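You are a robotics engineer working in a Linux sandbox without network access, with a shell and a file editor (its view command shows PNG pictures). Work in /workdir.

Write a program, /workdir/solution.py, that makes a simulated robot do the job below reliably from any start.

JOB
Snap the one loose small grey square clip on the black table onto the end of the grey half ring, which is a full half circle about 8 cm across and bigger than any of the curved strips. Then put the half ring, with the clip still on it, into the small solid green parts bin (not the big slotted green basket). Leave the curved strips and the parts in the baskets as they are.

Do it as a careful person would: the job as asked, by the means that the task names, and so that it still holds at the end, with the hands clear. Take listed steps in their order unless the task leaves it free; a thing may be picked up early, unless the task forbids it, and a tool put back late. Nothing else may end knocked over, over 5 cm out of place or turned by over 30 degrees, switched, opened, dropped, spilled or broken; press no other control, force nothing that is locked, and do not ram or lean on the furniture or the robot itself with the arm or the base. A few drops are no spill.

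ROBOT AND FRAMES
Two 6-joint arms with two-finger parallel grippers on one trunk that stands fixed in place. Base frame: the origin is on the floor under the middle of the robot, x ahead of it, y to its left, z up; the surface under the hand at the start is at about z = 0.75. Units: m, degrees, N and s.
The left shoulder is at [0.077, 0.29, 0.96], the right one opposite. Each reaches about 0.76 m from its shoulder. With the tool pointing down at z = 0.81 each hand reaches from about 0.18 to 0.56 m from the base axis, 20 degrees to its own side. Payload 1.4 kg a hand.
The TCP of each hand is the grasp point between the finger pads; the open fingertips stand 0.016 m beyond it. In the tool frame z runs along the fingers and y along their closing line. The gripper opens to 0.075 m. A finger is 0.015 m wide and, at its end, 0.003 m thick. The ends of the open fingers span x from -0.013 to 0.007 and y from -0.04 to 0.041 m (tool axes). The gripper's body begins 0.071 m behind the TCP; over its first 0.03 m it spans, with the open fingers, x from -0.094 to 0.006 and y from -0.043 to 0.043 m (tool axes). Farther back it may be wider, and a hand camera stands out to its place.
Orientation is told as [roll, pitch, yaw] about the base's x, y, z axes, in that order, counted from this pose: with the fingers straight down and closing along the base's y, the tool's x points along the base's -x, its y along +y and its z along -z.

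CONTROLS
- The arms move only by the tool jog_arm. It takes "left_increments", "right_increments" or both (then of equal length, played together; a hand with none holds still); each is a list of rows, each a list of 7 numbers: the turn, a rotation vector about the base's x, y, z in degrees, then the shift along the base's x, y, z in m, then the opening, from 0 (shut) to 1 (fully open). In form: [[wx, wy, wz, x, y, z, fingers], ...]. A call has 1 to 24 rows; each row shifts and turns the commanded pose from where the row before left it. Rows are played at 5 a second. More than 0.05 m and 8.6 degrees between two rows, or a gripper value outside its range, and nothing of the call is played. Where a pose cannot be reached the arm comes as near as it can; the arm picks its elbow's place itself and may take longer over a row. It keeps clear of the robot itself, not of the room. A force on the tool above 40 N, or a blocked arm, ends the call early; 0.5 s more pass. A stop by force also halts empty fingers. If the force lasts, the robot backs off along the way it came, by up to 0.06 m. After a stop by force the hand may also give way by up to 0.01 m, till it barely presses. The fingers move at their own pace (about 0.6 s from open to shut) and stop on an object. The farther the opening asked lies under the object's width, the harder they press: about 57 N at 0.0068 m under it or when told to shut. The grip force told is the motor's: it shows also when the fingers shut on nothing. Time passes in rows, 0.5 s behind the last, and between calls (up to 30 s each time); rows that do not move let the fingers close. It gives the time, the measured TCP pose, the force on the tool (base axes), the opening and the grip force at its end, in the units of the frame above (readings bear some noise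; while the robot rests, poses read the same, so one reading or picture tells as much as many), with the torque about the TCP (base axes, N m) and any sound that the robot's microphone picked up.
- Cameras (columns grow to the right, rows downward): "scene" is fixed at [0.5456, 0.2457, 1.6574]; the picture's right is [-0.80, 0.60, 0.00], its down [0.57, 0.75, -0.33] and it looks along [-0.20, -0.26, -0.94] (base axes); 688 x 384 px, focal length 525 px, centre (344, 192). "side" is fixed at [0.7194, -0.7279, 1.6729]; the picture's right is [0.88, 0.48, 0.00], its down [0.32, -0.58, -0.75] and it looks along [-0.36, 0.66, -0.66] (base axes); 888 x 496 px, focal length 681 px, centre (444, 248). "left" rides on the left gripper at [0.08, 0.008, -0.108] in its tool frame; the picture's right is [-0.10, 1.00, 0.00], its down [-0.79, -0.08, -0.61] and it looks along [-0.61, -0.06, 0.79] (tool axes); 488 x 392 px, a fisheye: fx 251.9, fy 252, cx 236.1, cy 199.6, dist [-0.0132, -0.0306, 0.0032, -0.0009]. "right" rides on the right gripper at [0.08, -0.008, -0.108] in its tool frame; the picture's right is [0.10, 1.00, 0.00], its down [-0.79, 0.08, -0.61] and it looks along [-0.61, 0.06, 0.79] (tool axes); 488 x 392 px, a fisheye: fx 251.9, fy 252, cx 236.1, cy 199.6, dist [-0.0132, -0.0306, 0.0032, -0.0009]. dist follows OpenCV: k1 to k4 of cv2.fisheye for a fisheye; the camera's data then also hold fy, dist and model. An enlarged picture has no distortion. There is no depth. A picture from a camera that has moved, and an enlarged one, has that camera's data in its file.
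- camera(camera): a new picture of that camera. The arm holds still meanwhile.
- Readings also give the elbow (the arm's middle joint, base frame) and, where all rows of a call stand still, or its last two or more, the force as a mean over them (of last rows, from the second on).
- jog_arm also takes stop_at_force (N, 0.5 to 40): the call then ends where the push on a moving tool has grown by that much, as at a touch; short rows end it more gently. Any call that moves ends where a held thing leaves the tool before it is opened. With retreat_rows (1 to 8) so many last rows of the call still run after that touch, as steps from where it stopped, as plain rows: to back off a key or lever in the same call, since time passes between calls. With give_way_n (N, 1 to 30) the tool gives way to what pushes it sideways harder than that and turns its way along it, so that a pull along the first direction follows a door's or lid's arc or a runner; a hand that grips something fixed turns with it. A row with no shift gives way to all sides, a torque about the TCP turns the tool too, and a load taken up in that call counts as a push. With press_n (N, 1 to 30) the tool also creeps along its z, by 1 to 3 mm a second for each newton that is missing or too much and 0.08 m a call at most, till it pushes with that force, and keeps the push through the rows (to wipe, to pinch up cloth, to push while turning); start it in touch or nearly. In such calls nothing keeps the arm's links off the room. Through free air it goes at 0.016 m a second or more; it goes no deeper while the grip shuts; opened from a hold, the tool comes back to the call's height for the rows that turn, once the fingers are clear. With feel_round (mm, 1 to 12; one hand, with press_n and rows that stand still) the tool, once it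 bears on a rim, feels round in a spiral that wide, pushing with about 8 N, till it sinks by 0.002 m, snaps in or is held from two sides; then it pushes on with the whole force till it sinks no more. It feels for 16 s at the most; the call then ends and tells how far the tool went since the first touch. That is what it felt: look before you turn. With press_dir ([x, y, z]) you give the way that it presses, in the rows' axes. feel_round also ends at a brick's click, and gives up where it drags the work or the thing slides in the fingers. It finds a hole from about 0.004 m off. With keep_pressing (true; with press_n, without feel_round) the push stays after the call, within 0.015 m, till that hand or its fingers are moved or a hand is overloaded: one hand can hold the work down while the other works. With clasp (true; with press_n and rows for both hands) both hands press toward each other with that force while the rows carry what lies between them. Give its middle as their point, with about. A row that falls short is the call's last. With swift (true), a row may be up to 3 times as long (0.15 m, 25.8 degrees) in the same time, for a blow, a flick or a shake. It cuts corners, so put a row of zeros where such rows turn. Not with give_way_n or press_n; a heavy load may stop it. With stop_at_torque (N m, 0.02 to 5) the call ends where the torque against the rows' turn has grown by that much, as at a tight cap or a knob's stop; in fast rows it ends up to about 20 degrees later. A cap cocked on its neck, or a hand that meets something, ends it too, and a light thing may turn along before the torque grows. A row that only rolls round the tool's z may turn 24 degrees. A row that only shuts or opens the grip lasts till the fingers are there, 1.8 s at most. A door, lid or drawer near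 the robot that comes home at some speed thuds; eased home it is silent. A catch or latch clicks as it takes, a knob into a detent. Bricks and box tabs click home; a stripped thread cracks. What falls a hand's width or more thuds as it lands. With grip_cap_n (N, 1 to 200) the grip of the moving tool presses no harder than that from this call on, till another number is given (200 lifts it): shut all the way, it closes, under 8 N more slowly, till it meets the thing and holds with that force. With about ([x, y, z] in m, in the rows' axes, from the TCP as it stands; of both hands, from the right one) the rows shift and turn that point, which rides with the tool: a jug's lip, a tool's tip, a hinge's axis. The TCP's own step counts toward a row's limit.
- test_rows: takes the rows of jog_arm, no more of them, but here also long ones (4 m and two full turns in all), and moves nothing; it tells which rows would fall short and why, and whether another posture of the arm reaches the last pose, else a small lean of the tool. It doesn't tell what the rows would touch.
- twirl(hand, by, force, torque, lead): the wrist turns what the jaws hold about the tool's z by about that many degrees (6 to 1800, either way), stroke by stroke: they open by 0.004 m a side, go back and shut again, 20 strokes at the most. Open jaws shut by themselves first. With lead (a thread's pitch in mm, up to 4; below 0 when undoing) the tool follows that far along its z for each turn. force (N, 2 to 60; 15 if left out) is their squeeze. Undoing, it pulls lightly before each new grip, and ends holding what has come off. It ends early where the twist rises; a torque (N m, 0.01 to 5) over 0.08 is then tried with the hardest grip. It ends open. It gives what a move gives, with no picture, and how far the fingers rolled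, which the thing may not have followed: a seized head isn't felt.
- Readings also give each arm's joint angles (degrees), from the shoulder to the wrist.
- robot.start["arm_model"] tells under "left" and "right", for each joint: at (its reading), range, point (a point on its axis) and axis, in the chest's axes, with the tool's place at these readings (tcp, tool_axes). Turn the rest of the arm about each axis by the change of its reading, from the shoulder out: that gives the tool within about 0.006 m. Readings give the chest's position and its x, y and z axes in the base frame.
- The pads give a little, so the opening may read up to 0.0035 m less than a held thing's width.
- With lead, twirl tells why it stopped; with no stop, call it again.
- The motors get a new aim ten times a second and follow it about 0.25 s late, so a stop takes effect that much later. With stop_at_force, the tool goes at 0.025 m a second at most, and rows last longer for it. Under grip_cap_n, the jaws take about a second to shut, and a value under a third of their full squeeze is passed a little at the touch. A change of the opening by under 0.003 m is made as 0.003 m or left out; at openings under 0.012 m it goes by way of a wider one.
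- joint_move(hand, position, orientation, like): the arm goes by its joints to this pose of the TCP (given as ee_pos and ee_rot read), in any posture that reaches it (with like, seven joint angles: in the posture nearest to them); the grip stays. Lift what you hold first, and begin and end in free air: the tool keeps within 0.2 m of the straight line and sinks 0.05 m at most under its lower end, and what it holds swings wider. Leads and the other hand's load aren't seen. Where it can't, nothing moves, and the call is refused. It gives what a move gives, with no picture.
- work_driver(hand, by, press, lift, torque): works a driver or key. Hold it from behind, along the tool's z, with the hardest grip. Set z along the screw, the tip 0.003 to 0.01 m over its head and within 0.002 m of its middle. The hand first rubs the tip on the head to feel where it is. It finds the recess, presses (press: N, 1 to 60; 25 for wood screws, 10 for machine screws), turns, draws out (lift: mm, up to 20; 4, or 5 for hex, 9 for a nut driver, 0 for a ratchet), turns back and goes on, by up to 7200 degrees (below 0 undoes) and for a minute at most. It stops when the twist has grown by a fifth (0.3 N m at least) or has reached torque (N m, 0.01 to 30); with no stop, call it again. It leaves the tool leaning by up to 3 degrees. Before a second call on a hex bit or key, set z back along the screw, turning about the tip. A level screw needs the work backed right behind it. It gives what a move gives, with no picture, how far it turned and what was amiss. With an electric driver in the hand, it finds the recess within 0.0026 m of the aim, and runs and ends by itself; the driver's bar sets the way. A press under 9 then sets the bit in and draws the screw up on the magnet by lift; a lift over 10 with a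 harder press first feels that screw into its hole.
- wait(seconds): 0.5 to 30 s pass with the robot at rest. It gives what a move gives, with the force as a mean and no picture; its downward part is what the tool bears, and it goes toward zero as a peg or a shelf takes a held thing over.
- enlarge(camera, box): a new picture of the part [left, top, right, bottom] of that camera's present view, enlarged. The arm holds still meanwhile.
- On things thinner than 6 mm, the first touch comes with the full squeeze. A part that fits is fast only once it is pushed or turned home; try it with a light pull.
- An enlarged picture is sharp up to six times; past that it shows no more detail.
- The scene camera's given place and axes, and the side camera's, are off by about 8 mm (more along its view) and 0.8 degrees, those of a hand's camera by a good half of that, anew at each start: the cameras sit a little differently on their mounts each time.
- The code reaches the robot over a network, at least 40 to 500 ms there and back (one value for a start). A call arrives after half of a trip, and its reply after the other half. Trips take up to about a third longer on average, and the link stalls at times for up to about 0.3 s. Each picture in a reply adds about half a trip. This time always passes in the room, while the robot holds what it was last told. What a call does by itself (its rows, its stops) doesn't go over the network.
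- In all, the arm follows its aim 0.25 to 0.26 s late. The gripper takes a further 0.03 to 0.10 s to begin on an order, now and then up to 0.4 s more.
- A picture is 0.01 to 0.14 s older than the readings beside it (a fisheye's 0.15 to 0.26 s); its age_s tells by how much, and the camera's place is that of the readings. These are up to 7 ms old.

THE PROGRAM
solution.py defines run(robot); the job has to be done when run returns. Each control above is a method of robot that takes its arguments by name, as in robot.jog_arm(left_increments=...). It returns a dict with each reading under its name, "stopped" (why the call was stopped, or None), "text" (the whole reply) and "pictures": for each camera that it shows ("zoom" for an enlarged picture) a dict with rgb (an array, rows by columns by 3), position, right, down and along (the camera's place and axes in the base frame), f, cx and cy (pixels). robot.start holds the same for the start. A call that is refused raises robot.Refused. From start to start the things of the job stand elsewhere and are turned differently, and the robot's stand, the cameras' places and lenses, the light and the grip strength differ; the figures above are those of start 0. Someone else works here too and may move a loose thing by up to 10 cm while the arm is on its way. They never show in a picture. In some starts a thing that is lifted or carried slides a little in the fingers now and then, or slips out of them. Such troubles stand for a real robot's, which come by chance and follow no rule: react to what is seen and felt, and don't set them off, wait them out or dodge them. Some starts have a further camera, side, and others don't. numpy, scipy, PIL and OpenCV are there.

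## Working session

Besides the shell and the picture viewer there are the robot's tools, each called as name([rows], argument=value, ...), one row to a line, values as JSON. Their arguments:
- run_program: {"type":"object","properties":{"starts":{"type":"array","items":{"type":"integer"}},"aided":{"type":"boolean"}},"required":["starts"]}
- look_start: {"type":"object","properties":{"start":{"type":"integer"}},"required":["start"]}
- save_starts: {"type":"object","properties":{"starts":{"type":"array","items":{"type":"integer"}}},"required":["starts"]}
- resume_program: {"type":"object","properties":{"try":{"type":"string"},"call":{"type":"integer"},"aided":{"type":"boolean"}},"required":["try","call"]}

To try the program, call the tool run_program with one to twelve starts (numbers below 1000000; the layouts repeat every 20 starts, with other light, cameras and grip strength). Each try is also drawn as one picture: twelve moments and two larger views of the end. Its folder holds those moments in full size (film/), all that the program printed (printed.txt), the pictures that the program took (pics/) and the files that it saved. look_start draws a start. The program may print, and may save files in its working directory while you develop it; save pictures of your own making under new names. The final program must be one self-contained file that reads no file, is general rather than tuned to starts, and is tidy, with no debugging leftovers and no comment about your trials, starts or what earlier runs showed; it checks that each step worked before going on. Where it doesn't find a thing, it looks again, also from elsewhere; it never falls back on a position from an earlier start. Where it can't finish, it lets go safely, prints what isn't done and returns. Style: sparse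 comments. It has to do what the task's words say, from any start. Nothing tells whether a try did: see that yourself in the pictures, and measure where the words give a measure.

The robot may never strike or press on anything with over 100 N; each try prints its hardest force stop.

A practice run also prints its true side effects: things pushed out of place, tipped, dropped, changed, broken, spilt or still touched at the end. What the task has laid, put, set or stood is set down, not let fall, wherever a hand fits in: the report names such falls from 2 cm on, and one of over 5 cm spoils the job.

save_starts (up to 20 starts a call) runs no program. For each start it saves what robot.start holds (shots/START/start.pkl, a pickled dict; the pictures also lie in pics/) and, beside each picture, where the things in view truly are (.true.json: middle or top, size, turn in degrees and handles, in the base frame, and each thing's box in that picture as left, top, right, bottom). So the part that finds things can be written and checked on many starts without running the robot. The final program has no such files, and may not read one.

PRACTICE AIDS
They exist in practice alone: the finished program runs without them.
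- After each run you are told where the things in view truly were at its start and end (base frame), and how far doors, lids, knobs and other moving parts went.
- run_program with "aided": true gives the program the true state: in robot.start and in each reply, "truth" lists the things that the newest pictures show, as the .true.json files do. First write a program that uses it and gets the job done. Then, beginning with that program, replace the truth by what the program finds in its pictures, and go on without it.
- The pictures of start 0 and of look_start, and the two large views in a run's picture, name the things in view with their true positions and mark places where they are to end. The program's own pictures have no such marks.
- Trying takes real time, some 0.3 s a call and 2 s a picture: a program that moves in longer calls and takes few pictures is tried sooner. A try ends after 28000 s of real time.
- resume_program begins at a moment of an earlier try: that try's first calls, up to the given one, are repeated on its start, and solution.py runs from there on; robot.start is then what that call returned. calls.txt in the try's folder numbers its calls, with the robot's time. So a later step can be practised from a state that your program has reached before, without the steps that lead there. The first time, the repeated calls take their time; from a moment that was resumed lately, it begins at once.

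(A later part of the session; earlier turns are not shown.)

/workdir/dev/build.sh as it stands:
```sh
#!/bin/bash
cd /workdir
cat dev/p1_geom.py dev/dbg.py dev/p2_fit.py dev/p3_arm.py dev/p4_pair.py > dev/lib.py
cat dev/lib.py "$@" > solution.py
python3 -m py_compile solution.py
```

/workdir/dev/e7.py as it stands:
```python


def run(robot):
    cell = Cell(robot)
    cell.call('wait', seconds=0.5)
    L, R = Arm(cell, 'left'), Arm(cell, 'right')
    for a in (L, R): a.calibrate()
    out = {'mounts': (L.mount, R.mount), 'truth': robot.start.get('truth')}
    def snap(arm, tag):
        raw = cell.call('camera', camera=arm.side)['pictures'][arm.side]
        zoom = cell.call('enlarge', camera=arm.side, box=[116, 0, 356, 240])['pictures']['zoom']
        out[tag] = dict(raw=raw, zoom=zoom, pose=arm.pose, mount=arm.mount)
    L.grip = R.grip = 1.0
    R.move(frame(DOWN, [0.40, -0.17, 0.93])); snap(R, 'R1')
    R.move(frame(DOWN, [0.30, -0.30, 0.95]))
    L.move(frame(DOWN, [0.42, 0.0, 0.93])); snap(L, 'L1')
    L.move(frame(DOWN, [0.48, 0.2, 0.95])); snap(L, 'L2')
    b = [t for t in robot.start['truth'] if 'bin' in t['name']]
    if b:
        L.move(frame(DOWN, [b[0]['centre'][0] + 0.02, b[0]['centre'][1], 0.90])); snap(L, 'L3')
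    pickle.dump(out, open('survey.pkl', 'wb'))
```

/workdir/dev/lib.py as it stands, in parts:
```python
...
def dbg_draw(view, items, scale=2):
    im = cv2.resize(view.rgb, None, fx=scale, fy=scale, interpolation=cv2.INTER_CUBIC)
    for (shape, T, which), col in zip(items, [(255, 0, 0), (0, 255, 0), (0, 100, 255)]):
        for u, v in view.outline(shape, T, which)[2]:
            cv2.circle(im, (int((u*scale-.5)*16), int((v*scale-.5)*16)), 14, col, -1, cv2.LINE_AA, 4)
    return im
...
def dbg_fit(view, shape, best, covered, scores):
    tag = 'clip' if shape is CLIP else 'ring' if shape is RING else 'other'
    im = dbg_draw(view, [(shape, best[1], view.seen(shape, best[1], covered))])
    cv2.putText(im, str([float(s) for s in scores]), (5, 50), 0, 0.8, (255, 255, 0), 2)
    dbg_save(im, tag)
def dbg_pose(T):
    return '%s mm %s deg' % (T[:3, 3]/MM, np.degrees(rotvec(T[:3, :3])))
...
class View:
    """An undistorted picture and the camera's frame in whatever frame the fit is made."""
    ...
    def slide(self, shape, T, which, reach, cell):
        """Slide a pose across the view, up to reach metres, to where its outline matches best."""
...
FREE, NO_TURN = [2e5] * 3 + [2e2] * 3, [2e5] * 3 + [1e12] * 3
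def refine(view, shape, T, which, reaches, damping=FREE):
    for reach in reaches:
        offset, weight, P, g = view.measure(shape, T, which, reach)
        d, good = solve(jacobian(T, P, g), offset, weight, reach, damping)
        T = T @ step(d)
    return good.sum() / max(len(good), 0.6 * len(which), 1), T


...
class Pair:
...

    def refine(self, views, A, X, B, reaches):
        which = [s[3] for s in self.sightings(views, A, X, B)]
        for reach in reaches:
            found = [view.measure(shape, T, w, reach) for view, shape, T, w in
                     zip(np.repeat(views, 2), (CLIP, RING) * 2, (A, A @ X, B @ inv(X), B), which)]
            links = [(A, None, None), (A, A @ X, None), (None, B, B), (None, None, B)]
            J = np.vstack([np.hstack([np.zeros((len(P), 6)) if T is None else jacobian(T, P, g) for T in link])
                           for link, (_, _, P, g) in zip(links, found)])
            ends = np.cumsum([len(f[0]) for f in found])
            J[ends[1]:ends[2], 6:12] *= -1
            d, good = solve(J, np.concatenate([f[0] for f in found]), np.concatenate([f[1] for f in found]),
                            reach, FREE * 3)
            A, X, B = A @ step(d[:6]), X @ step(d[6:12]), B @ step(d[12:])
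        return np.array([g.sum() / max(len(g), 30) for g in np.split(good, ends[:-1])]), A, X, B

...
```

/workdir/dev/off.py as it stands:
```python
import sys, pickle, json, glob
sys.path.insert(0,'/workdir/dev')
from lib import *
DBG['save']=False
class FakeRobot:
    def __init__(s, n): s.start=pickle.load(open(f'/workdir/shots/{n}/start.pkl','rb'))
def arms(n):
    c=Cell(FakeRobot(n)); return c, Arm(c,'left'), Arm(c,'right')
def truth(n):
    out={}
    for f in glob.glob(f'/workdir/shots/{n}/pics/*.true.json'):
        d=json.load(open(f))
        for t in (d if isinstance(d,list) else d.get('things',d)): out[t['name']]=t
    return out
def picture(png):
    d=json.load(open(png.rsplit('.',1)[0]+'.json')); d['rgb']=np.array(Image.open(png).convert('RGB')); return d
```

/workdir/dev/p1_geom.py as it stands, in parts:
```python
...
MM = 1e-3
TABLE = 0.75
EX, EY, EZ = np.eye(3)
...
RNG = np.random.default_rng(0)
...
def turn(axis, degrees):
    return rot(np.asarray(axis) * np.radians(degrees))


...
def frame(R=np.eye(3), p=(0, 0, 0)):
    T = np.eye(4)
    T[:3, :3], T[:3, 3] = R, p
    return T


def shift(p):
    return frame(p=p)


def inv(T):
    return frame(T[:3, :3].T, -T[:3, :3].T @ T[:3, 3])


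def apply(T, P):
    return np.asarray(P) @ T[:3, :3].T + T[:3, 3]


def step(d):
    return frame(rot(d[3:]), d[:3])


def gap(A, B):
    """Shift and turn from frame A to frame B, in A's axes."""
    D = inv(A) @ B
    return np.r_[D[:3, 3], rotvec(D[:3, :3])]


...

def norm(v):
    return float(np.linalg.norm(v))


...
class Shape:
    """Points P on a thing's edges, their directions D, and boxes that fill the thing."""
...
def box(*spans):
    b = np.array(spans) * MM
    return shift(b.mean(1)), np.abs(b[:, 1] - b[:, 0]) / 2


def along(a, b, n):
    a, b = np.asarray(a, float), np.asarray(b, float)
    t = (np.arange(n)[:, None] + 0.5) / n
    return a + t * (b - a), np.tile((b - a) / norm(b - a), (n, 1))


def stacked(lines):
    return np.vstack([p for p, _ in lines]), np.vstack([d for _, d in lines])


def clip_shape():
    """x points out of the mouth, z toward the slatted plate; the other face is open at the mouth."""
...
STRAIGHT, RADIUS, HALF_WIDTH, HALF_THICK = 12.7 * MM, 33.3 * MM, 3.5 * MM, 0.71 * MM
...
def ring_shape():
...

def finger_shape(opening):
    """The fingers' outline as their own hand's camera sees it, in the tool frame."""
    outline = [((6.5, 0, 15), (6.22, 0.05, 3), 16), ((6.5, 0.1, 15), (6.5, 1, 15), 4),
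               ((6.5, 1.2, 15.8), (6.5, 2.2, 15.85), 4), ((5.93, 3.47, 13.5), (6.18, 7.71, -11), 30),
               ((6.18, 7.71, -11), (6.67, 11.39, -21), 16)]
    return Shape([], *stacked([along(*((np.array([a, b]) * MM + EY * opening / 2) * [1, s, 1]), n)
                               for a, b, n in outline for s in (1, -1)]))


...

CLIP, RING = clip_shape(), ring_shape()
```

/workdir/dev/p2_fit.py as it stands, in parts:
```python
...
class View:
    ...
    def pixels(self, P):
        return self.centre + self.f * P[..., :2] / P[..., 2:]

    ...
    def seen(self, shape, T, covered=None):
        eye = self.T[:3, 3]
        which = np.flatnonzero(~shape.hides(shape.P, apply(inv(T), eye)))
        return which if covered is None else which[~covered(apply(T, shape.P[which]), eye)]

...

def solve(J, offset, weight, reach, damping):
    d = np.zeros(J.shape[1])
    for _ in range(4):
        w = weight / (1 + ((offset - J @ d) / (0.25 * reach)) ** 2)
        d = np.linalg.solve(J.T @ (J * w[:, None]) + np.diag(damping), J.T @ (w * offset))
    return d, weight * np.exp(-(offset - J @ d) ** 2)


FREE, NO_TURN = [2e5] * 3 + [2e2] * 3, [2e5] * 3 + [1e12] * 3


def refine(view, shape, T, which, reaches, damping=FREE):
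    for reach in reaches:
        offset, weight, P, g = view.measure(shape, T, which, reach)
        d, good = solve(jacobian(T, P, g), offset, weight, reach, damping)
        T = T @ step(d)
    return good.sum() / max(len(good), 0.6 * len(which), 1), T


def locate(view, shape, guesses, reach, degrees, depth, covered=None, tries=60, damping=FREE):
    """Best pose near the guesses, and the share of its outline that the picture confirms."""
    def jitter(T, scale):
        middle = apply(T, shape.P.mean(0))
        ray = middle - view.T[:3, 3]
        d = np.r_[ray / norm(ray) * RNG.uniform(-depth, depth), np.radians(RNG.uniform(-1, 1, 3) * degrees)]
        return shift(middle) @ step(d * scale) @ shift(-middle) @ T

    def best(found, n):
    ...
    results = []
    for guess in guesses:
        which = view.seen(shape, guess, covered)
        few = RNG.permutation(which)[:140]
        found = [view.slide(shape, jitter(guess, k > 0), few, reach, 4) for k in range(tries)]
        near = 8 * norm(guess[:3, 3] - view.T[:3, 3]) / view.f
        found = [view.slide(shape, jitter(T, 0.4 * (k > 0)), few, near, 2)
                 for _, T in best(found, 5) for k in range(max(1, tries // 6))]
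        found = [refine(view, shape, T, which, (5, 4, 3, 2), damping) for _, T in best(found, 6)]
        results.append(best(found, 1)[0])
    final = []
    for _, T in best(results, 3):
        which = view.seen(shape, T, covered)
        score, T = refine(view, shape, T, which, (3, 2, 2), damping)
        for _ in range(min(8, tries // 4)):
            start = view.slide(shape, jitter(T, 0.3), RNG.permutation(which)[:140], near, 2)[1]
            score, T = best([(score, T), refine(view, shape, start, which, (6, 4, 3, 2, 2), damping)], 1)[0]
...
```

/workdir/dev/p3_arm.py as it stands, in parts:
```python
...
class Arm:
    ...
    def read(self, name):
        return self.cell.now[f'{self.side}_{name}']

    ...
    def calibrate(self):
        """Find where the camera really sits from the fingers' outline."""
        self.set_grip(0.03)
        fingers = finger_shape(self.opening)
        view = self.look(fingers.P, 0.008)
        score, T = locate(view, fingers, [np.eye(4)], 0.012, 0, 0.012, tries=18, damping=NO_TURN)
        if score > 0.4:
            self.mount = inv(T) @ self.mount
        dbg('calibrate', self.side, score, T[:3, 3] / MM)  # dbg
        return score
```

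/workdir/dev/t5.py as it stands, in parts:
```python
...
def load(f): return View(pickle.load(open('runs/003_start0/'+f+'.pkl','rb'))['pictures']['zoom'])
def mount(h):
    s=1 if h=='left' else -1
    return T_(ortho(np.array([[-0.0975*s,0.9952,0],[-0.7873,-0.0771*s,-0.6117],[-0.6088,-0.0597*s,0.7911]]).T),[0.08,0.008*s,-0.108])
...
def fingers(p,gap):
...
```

```bash
cd /workdir; cat > dev/r.py <<'E'
from off import *
ims=[]
for s in (1,2,3,5,8,11):
    c,L,R=arms(s)
    for a,f in ((L,'003'),(R,'006')):
        v=View(picture(f'/workdir/runs/025_start{s}/pics/{f}_zoom.png'),a.mount)
        ray=a.mount[:3,3]/norm(a.mount[:3,3]); 
        F=finger_shape(0.03);which=np.arange(len(F.P))
        out=[]
        for d in np.arange(-18,18.1,3)*MM:
          for r in (-2,0,2):
            sc,T=v.slide(F,frame(turn(ray,r),ray*d),which,0.014,2)
            sc2,T=refine(v,F,T,which,(5,4,3,3,2,2,2),FREE)
            out.append((sc2,sc,d,T))
        out.sort(key=lambda o:-o[0])
        print(s,a.side,dbg_pose(out[0][3]),' '.join('%.2f(%.1f)'%(o[0],o[3][:3,3]@ray/MM) for o in out[:12:2]))
        ims.append(dbg_draw(v,[(F,out[0][3],which)])[250:750,100:900])
Image.fromarray(np.vstack([np.hstack([ims[k] for k in kk]) for kk in ((0,7),(6,1))])).save('/tmp/m.png')
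E
time python3 dev/r.py
```

```text
1 left [ 3.64  1.08 -3.47] mm [-0.64 -0.26  0.02] deg 0.89(5.0) 0.89(5.0) 0.89(5.0) 0.89(5.0) 0.89(5.0) 0.89(5.0)
1 right [-3.17  4.87 -0.27] mm [-0.23 -0.52 -0.75] deg 0.72(-1.9) 0.71(-2.9) 0.71(-2.9) 0.71(-2.9) 0.71(-2.9) 0.71(-2.9)
2 left [-6.17  2.92  2.19] mm [0.35 0.05 0.43] deg 0.77(-5.3) 0.76(-5.3) 0.76(-5.3) 0.76(-5.3) 0.76(-5.3) 0.74(-5.0)
2 right [-4.8   5.44 -0.76] mm [-0.14 -0.26  0.11] deg 0.77(-2.6) 0.77(-2.6) 0.77(-2.6) 0.77(-2.6) 0.77(-2.6) 0.77(-2.6)
3 left [-2.63  2.05  1.34] mm [0.01 0.22 0.2 ] deg 0.83(-2.5) 0.83(-2.5) 0.83(-2.5) 0.83(-2.5) 0.83(-2.5) 0.83(-2.5)
3 right [ 1.23 -2.6   0.49] mm [-0.15  0.14  0.29] deg 0.77(0.5) 0.77(0.5) 0.77(0.5) 0.77(0.5) 0.77(0.5) 0.77(0.5)
5 left [ 4.41  3.14 -5.27] mm [-0.52  0.09 -0.  ] deg 0.91(7.0) 0.91(7.0) 0.91(7.0) 0.91(7.0) 0.90(7.0) 0.71(4.2)
5 right [-2.7   4.64  9.42] mm [-0.58  0.36  0.75] deg 0.88(-9.4) 0.87(-9.4) 0.87(-9.4) 0.87(-9.4) 0.87(-9.4) 0.87(-9.4)
8 left [ 3.84  2.69 -5.24] mm [-0.31  0.02 -0.  ] deg 0.89(6.6) 0.89(6.7) 0.89(6.7) 0.89(6.7) 0.89(6.7) 0.89(6.7)
8 right [-2.33 -1.75 -1.27] mm [ 0.01 -0.14 -0.38] deg 0.79(-0.3) 0.79(-0.3) 0.79(-0.3) 0.79(-0.3) 0.79(-0.3) 0.79(-0.3)
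11 left [ 6.46  5.81 -5.07] mm [ 0.15  0.16 -0.12] deg 0.85(8.3) 0.85(8.3) 0.85(8.3) 0.85(8.3) 0.85(8.3) 0.74(7.9)
11 right [ 2.35  1.96 -0.85] mm [ 0.47 -0.14  0.  ] deg 0.86(2.0) 0.86(2.0) 0.85(2.0) 0.85(2.0) 0.85(2.0) 0.85(1.9)
real	0m5.151s
user	0m5.081s
sys	0m0.081s
```

View /tmp/m.png

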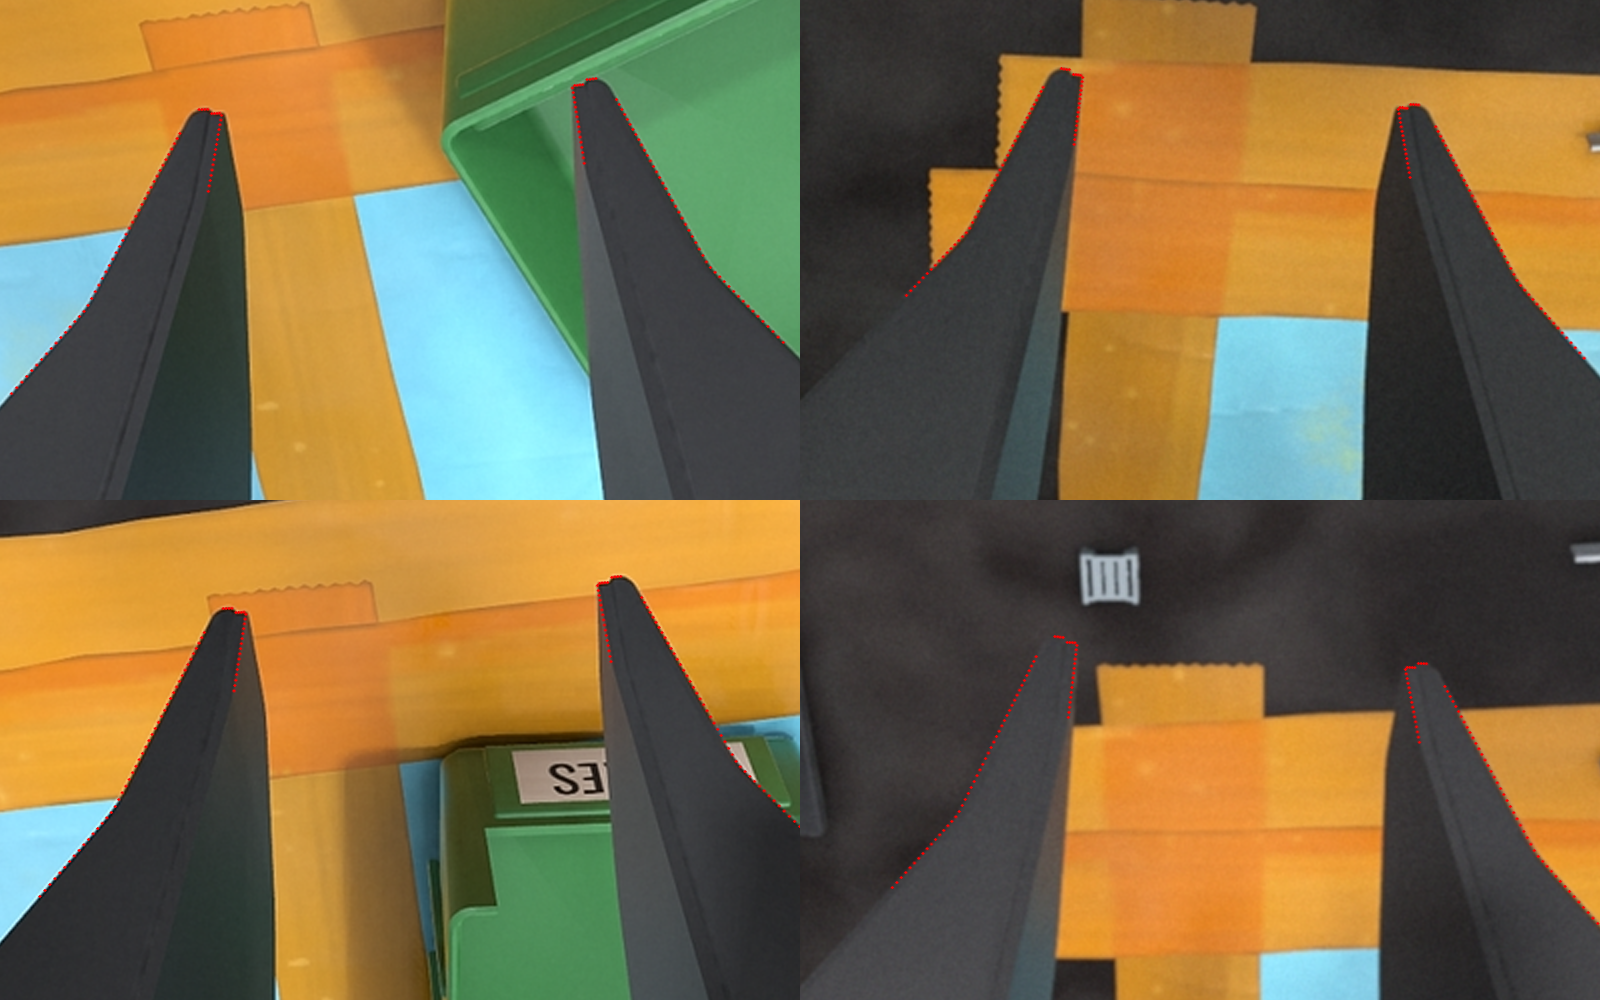

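```bash
cd /workdir; python3 - <<'E'
s=open('dev/p1_geom.py').read()
s=s.replace("""def finger_shape(opening):""",'''def bin_shape():
    """The origin is under the middle, y runs along the bin, and its lowered end is at -y."""
    boxes = [box((-52, 52), (80, 81), (0, 73)), box((-52, 52), (-81, -80), (0, 37))]
    edges = [((-47, 83, 75), (47, 83, 75)), ((-43, -83, 39), (43, -83, 39))]
    for s in (1, -1):
        boxes.append(box((s * 49, s * 50), (-81, 81), (0, 72)))
        edges += [((s * 53, -77, 75), (s * 53, 77, 75)), ((s * 43, -83, 39), (s * 43, -83, 75)),
                  ((s * 48, -73, 2), (s * 48, 73, 2)), ((-42, s * 79, 2), (42, s * 79, 2))]
    return Shape(boxes, *stacked([along(a, b, int(norm(b - a) / 0.003)) for a, b in np.array(edges) * MM]))


def finger_shape(opening):''')
s=s.replace("CLIP, RING = clip_shape(), ring_shape()","""CLIP, RING, BIN = clip_shape(), ring_shape(), bin_shape()""")
s=s.replace("""def norm(v):""",'''def mirrored(T, side):
    M = np.diag([1, side, 1, 1])
    return M @ T @ M


def norm(v):''')
open('dev/p1_geom.py','w').write(s)
s=open('dev/p2_fit.py').read()
s=s.replace("FREE, NO_TURN = [2e5] * 3 + [2e2] * 3, [2e5] * 3 + [1e12] * 3","FREE = [2e5] * 3 + [2e2] * 3")
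s=s.replace("reaches, damping=FREE):","reaches):").replace(", tries=60, damping=FREE):",", tries=60):").replace("weight, reach, damping)\n        T","weight, reach, FREE)\n        T").replace("), damping)","))")
open('dev/p2_fit.py','w').write(s)
s=open('dev/p3_arm.py').read()
i=s.index("        score, T = locate(view, fingers"); j=s.index("        if score > 0.4")
s=s[:i]+"""        ray, which = self.mount[:3, 3] / norm(self.mount[:3, 3]), np.arange(len(fingers.P))
        starts = [view.slide(fingers, frame(turn(ray, roll), ray * depth), which, 0.015, 2)[1]
                  for depth in np.linspace(-0.018, 0.018, 13) for roll in (-1.5, 0, 1.5)]
        score, T = best([refine(view, fingers, T, which, (5, 4, 3, 3, 2, 2, 2)) for T in starts])
"""+s[j:]
open('dev/p3_arm.py','w').write(s)
E
cat > /tmp/loc.txt <<'E'
def top(found, n):
    return sorted(found, key=lambda item: -item[0])[:n]


def best(found):
    return top(found, 1)[0]


def locate(view, shape, guesses, reach, degrees, depth, covered=None, tries=60):
    """Best pose near the guesses, and the share of its outline that the picture confirms."""
    def jitter(T, scale):
        middle = apply(T, shape.P.mean(0))
        ray = middle - view.T[:3, 3]
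        d = np.r_[ray / norm(ray) * RNG.uniform(-depth, depth), np.radians(RNG.uniform(-1, 1, 3) * degrees)]
        return shift(middle) @ step(d * scale) @ shift(-middle) @ T

    near = 8 * norm(guesses[0][:3, 3] - view.T[:3, 3]) / view.f
    results, final = [], []
    for guess in guesses:
        which = view.seen(shape, guess, covered)
        few = RNG.permutation(which)[:140]
        found = [view.slide(shape, jitter(guess, k > 0), few, reach, 4) for k in range(tries)]
        found = [view.slide(shape, jitter(T, 0.4 * (k > 0)), few, near, 2)
                 for _, T in top(found, 5) for k in range(max(1, tries // 6))]
        results.append(best([refine(view, shape, T, which, (5, 4, 3, 2)) for _, T in top(found, 6)]))
    for _, T in top(results, 4):
        which = view.seen(shape, T, covered)
        score, T = refine(view, shape, T, which, (3, 2, 2))
        for _ in range(min(8, tries // 4)):
            start = view.slide(shape, jitter(T, 0.3), RNG.permutation(which)[:140], near, 2)[1]
            score, T = best([(score, T), refine(view, shape, start, which, (6, 4, 3, 2, 2))])
        final.append(refine(view, shape, T, view.seen(shape, T, covered), (2, 2)))
    dbg_fit(view, shape, best(final), covered, [round(s, 2) for s, _ in final])  # dbg
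    return best(final)


# ---------------------------------------------------------------- spotting things on the table

def from_above(view, image, middle, height, cell, n):
    """A picture as seen from straight above on a level plane: rows run along y, columns along x."""
    x, y = np.meshgrid(*[(np.arange(2 * n + 1) - n) * cell + m for m in middle])
    P = apply(inv(view.T), np.stack([x, y, np.full_like(x, TABLE + height)], -1))
    uv = np.where(P[..., 2:] > 0.01, view.pixels(P) - 0.5, -9).astype(np.float32)
    return cv2.remap(image, uv, None, cv2.INTER_LINEAR)


def peaks(layers, cell, count, apart):
    """Best places (from the maps' middle) and headings of a pattern: layers of a map, points and a weight."""
    n = len(layers[0][0]) // 2
    r = int(max(np.linalg.norm(P, axis=1).max() for _, P, _ in layers) / cell) + 2
    scores = []
    for heading in range(0, 360, 10):
        total = 0
        for image, P, weight in layers:
            kernel = np.zeros((2 * r + 1, 2 * r + 1), np.float32)
            u, v = np.round(P @ turn(EZ, heading)[:2, :2].T / cell).astype(int).T + r
            np.add.at(kernel, (v, u), weight / len(P))
            total = total + cv2.filter2D(image, -1, kernel, borderType=cv2.BORDER_CONSTANT)
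        scores.append(total)
    headings, scores = np.argmax(scores, 0) * 10, np.max(scores, 0)
    found = []
    for _ in range(count):
        v, u = np.unravel_index(scores.argmax(), scores.shape)
        found.append((scores[v, u], np.array([u - n, v - n]) * cell, headings[v, u]))
        cv2.circle(scores, (int(u), int(v)), int(apart / cell), -9, -1)
    return found


def paleness(view, middle, n, size):
    """Top view, a cell to the millimetre, of what is under size cells wide and paler or greyer than its ground."""
    low, high = view.smooth.min(2), view.smooth.max(2)
    whole = np.dstack([low, high - low, np.ones_like(low)])
    low, colour, inside = np.moveaxis(from_above(view, whole, middle, 0.004, MM, n), 2, 0)
    disc = cv2.getStructuringElement(cv2.MORPH_ELLIPSE, (size, size))
    paler = cv2.morphologyEx(np.where(inside > 0.99, low, 255), cv2.MORPH_TOPHAT, disc)
    greyer = cv2.morphologyEx(colour, cv2.MORPH_BLACKHAT, disc) * (low > 70) * (colour < 45)
    return (np.clip(np.maximum(paler, greyer) / 70, 0, 1) * (inside > 0.99)).astype(np.float32)


def rectangle(x, y, hole=(0, 0)):
    P = np.mgrid[-x:x + 0.1:2, -y:y + 0.1:2].reshape(2, -1).T
    return P[(np.abs(P) >= hole).any(1)] * MM


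def spot_clip(view, middle, n):
    pale = paleness(view, middle, n, 25)
    found = peaks([(pale, rectangle(6, 6), 1), (pale, rectangle(18, 18, (12, 12)), -2.5)], MM, 3, 0.02)
    return [(score, [frame(turn(EZ, heading), [*(middle + xy), TABLE + 0.0022])]) for score, xy, heading in found]


def spot_ring(view, middle, n):
    pale = paleness(view, middle, n, 13)
    arc = np.linspace(-1.7, 1.7, 40)
    arc = np.c_[np.cos(arc), np.sin(arc)]
    layers = [(cv2.dilate(pale, np.ones((5, 5))), arc * RADIUS, 1),
              (pale, np.vstack([arc * (RADIUS + 0.011), arc * (RADIUS - 0.011)]), -1.5)]
    lying = frame(turn(EZ, 100) @ turn(EX, -90)) @ shift([-STRAIGHT, 0, RADIUS])
    return [(score, [frame(turn(EZ, heading), [*(middle + xy), TABLE + HALF_WIDTH]) @ mirrored(lying, s)
                     for s in (1, -1)]) for score, xy, heading in peaks(layers, MM, 2, 0.03)]


def spot_bin(view, middle, n):
    r, g, b = np.moveaxis(view.smooth, 2, 0)
    green = ((g > 1.1 * r + 4) & (g > 1.15 * b + 4)).astype(np.float32)
    floor, rim = (from_above(view, green, middle, height, 3 * MM, n // 3) for height in (0.002, 0.075))
    layers = [(floor, rectangle(46, 76), 0.5), (rim, rectangle(52, 80), 0.7), (rim, rectangle(66, 96, (56, 86)), -0.5)]
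    return [(score, [frame(turn(EZ, heading + end), [*(middle + xy), TABLE]) for end in (0, 180)])
            for score, xy, heading in peaks(layers, 3 * MM, 2, 0.08)]
E
python3 - <<'E'
s=open('/workdir/dev/p2_fit.py').read()
s=s[:s.index("def locate(")]+open('/tmp/loc.txt').read()
open('/workdir/dev/p2_fit.py','w').write(s)
E
dev/build.sh dev/e7.py; cat > dev/r.py <<'E'
from off import *
ims=[]
for s in (1,2,3,5,8,11):
    D=pickle.load(open(f'/workdir/runs/025_start{s}/survey.pkl','rb')); t=truth(s)
    rc=np.array(t['half ring']['centre']); ring=frame(turn(EZ, 92.7) @ turn(EX, -90), rc + [-0.031, -0.026, 0]); clip=shift(rc+[-0.025,-0.145,0])
    b=t['green spare bin']; B=frame(turn(EZ,b['yaw']),[*b['centre'][:2],TABLE])
    for k,f,T in (('R1',spot_clip,clip),('L1',spot_clip,clip),('L1',spot_ring,ring),('R1',spot_ring,ring),('L2',spot_bin,B)):
        d=D[k]; v=View(d['zoom'],d['pose']@d['mount']); t0=time.time()
        r=f(v,d['pose'][:2,3],180)
        print(s,k,f.__name__[5:],'%.1fs'%(time.time()-t0),' | '.join('%.2f %s %.0f'%(sc,np.round((g[0]-T)[:2,3]/MM),np.degrees(norm(gap(T,g[0])[3:]))) for sc,g in r))
E
python3 dev/r.py
```

```text
1 R1 clip 0.7s 0.90 [3. 5.] 0 | 0.59 [131.  84.] 60 | 0.33 [ 131. -124.] 60
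1 L1 clip 0.6s 0.89 [ 3. -2.] 0 | 0.68 [148. 269.] 30 | 0.61 [121. 242.] 0
1 L1 ring 0.4s 0.96 [ 57. -10.] 117 | 0.59 [188. 117.] 147
1 R1 ring 0.4s 0.31 [ 116. -274.] 107 | 0.28 [ 100. -246.] 127
1 L2 bin 0.2s 0.88 [-10.  -8.] 2 | 0.45 [68. -2.] 22
2 R1 clip 0.7s 0.87 [4. 2.] 0 | 0.39 [ 142. -227.] 20 | 0.30 [ 109. -227.] 0
2 L1 clip 0.6s 0.91 [-3. -3.] 0 | 0.70 [113. 268.] 0 | 0.30 [-12. 130.] 60
2 L1 ring 0.4s 0.92 [ 51. -10.] 117 | 0.32 [-63.  42.] 63
2 R1 ring 0.4s 0.47 [ 110. -232.] 167 | 0.34 [  98. -302.] 117
2 L2 bin 0.2s 0.82 [-16.  -6.] 172 | 0.46 [-13.  73.] 128
3 R1 clip 0.6s 0.94 [8. 6.] 0 | 0.69 [149. 146.] 60 | 0.21 [ 62. 168.] 0
3 L1 clip 0.6s 0.61 [178.  33.] 60 | 0.59 [133.  77.] 0 | 0.32 [120. 287.] 60
3 L1 ring 0.4s 0.96 [ 57. -14.] 117 | 0.73 [169. -24.] 123
3 R1 ring 0.4s 0.96 [72.  2.] 117 | 0.57 [191. -13.] 133
3 L2 bin 0.2s 1.02 [3. 0.] 177 | 0.58 [57. 57.] 123
5 R1 clip 0.6s 0.94 [2. 3.] 0 | 0.59 [131. 138.] 60 | 0.22 [138.  51.] 0
5 L1 clip 0.6s 0.67 [198.  15.] 60 | 0.36 [ 35. 281.] 30 | 0.31 [120. 358.] 70
5 L1 ring 0.4s 0.97 [ 54. -29.] 117 | 0.67 [161. -40.] 113
5 R1 ring 0.4s 0.96 [58. -1.] 107 | 0.66 [184.  -9.] 143
5 L2 bin 0.2s 0.72 [-22. -17.] 173 | 0.35 [ 20. -83.] 113
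8 R1 clip 0.7s 0.95 [2. 6.] 0 | 0.65 [138. 126.] 60 | 0.18 [139.  47.] 0
8 L1 clip 0.6s 0.66 [132.  73.] 0 | 0.62 [166.  39.] 60 | 0.29 [ 31. 295.] 30
8 L1 ring 0.4s 0.96 [ 54. -15.] 117 | 0.66 [163. -17.] 113
8 R1 ring 0.4s 0.97 [65.  1.] 117 | 0.62 [176. -13.] 123
8 L2 bin 0.2s 1.07 [-3. -5.] 2 | 0.56 [54. 49.] 42
11 R1 clip 0.6s 0.90 [-12.  -4.] 0 | 0.69 [112. 168.] 0 | 0.24 [  20. -123.] 0
11 L1 clip 0.6s 0.68 [131.  95.] 0 | 0.37 [155. 326.] 30 | 0.26 [ 51. 414.] 60
11 L1 ring 0.4s 0.95 [57. -2.] 117 | 0.48 [192. 167.] 137
11 R1 ring 0.4s 0.94 [ 42. -17.] 107 | 0.39 [58. 65.] 73
11 L2 bin 0.2s 1.01 [-3. -0.] 3 | 0.53 [-9. 78.] 57
```

```bash
cd /workdir; cat dev/e4.py dev/e5.py | head -50; grep -h -i -B1 -A1 "snap" runs/023_start0/printed.txt | cut -c1-200 | head
```

```text
def run(robot):
    cell, L, R, pair = dbg_load(robot, '014_start0/state103.pkl')
    C = (R.pose @ R.holds)[:3, :3]
    A0, B0, L0, R0 = R.holds, L.holds, L.pose, R.pose
    log = []
    for k in range(14):
        d = C @ EX * 0.004
        r = cell.call('jog_arm', left_increments=[[0, 0, 0, *map(float, -d), 0]] + [[0] * 7] * 3, right_increments=[[0, 0, 0, *map(float, d), 0]] + [[0] * 7] * 3)
        log.append({k: v for k, v in r.items() if k != 'pictures'})
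        dbg(4 * (k + 1), 'L', (L.pose - L0)[:3, 3] @ C / MM, L.read('contact_force') @ C, 'R', (R.pose - R0)[:3, 3] @ C / MM, R.read('contact_force') @ C, '%.4f' % L.opening)
        if k % 3 == 1:
            pair.look(); dbg('slip', dbg_gap(A0, R.holds), dbg_gap(B0, L.holds))
            dbg_state(L, R, pair)
        if r['stopped'] or 'click' in r['text']: break
    pair.look(); dbg('slip', dbg_gap(A0, R.holds), dbg_gap(B0, L.holds))
    dbg_state(L, R, pair)
    pickle.dump(log, open('log.pkl', 'wb'))


def run(robot):
    cell, L, R, pair = dbg_load(robot, '015_start0/state129.pkl')
    DBG['calls'] = 146
    R.jog([0.03, -0.08, 0.08])
    B = L.holds
    view = L.look(apply(B, RING.P), 0.015)
    score, B = locate(view, RING, [B], 0.01, 12, 0.005, L.covers, 60)
    best = None
    for az in range(0, 360, 15):
        y = turn(EZ, az) @ EY
        for tilt in (25, 35):
            Rr = turn(np.cross(y, EZ), -tilt) @ axes(EZ, y, np.cross(EZ, y))
            T = frame(Rr, [0.33, 0.05, 0.87]) @ inv(B)
            q, m = L.inverse(T)
            if T[2, 2] < 0 and (best is None or m > best[0]): best = m, T, az, tilt
    dbg(best[0], best[2:], (best[1] @ B)[:3, 0])
    L.jog([0, 0.03, 0.05]); L.move(best[1])
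    dbg('x axis', (L.pose @ B)[:3, 0])
    L.play([np.r_[0, 0, s * 0.03, 0, 0, 0] for s in (1, -1) * 5], swift=True)
    cell.call('wait', seconds=3)
    view = L.look(apply(B, RING.P), 0.015); dbg_save(view.rgb, 'L')
[106 107] slip [-0.22  0.   -0.37] mm [0.22 0.14 0.09] deg [ 0.05 -0.77 -0.  ] mm [ 0.53 -0.03  0.24] deg
[107 110] TEXT heard: snap
[107 110] 18 L [-3.3  -1.14 -0.52] [ 8.8  -3.51 -2.35] R [ 1.98  0.73 -1.26] [-4.58 -0.78  1.07] 0.0025
```

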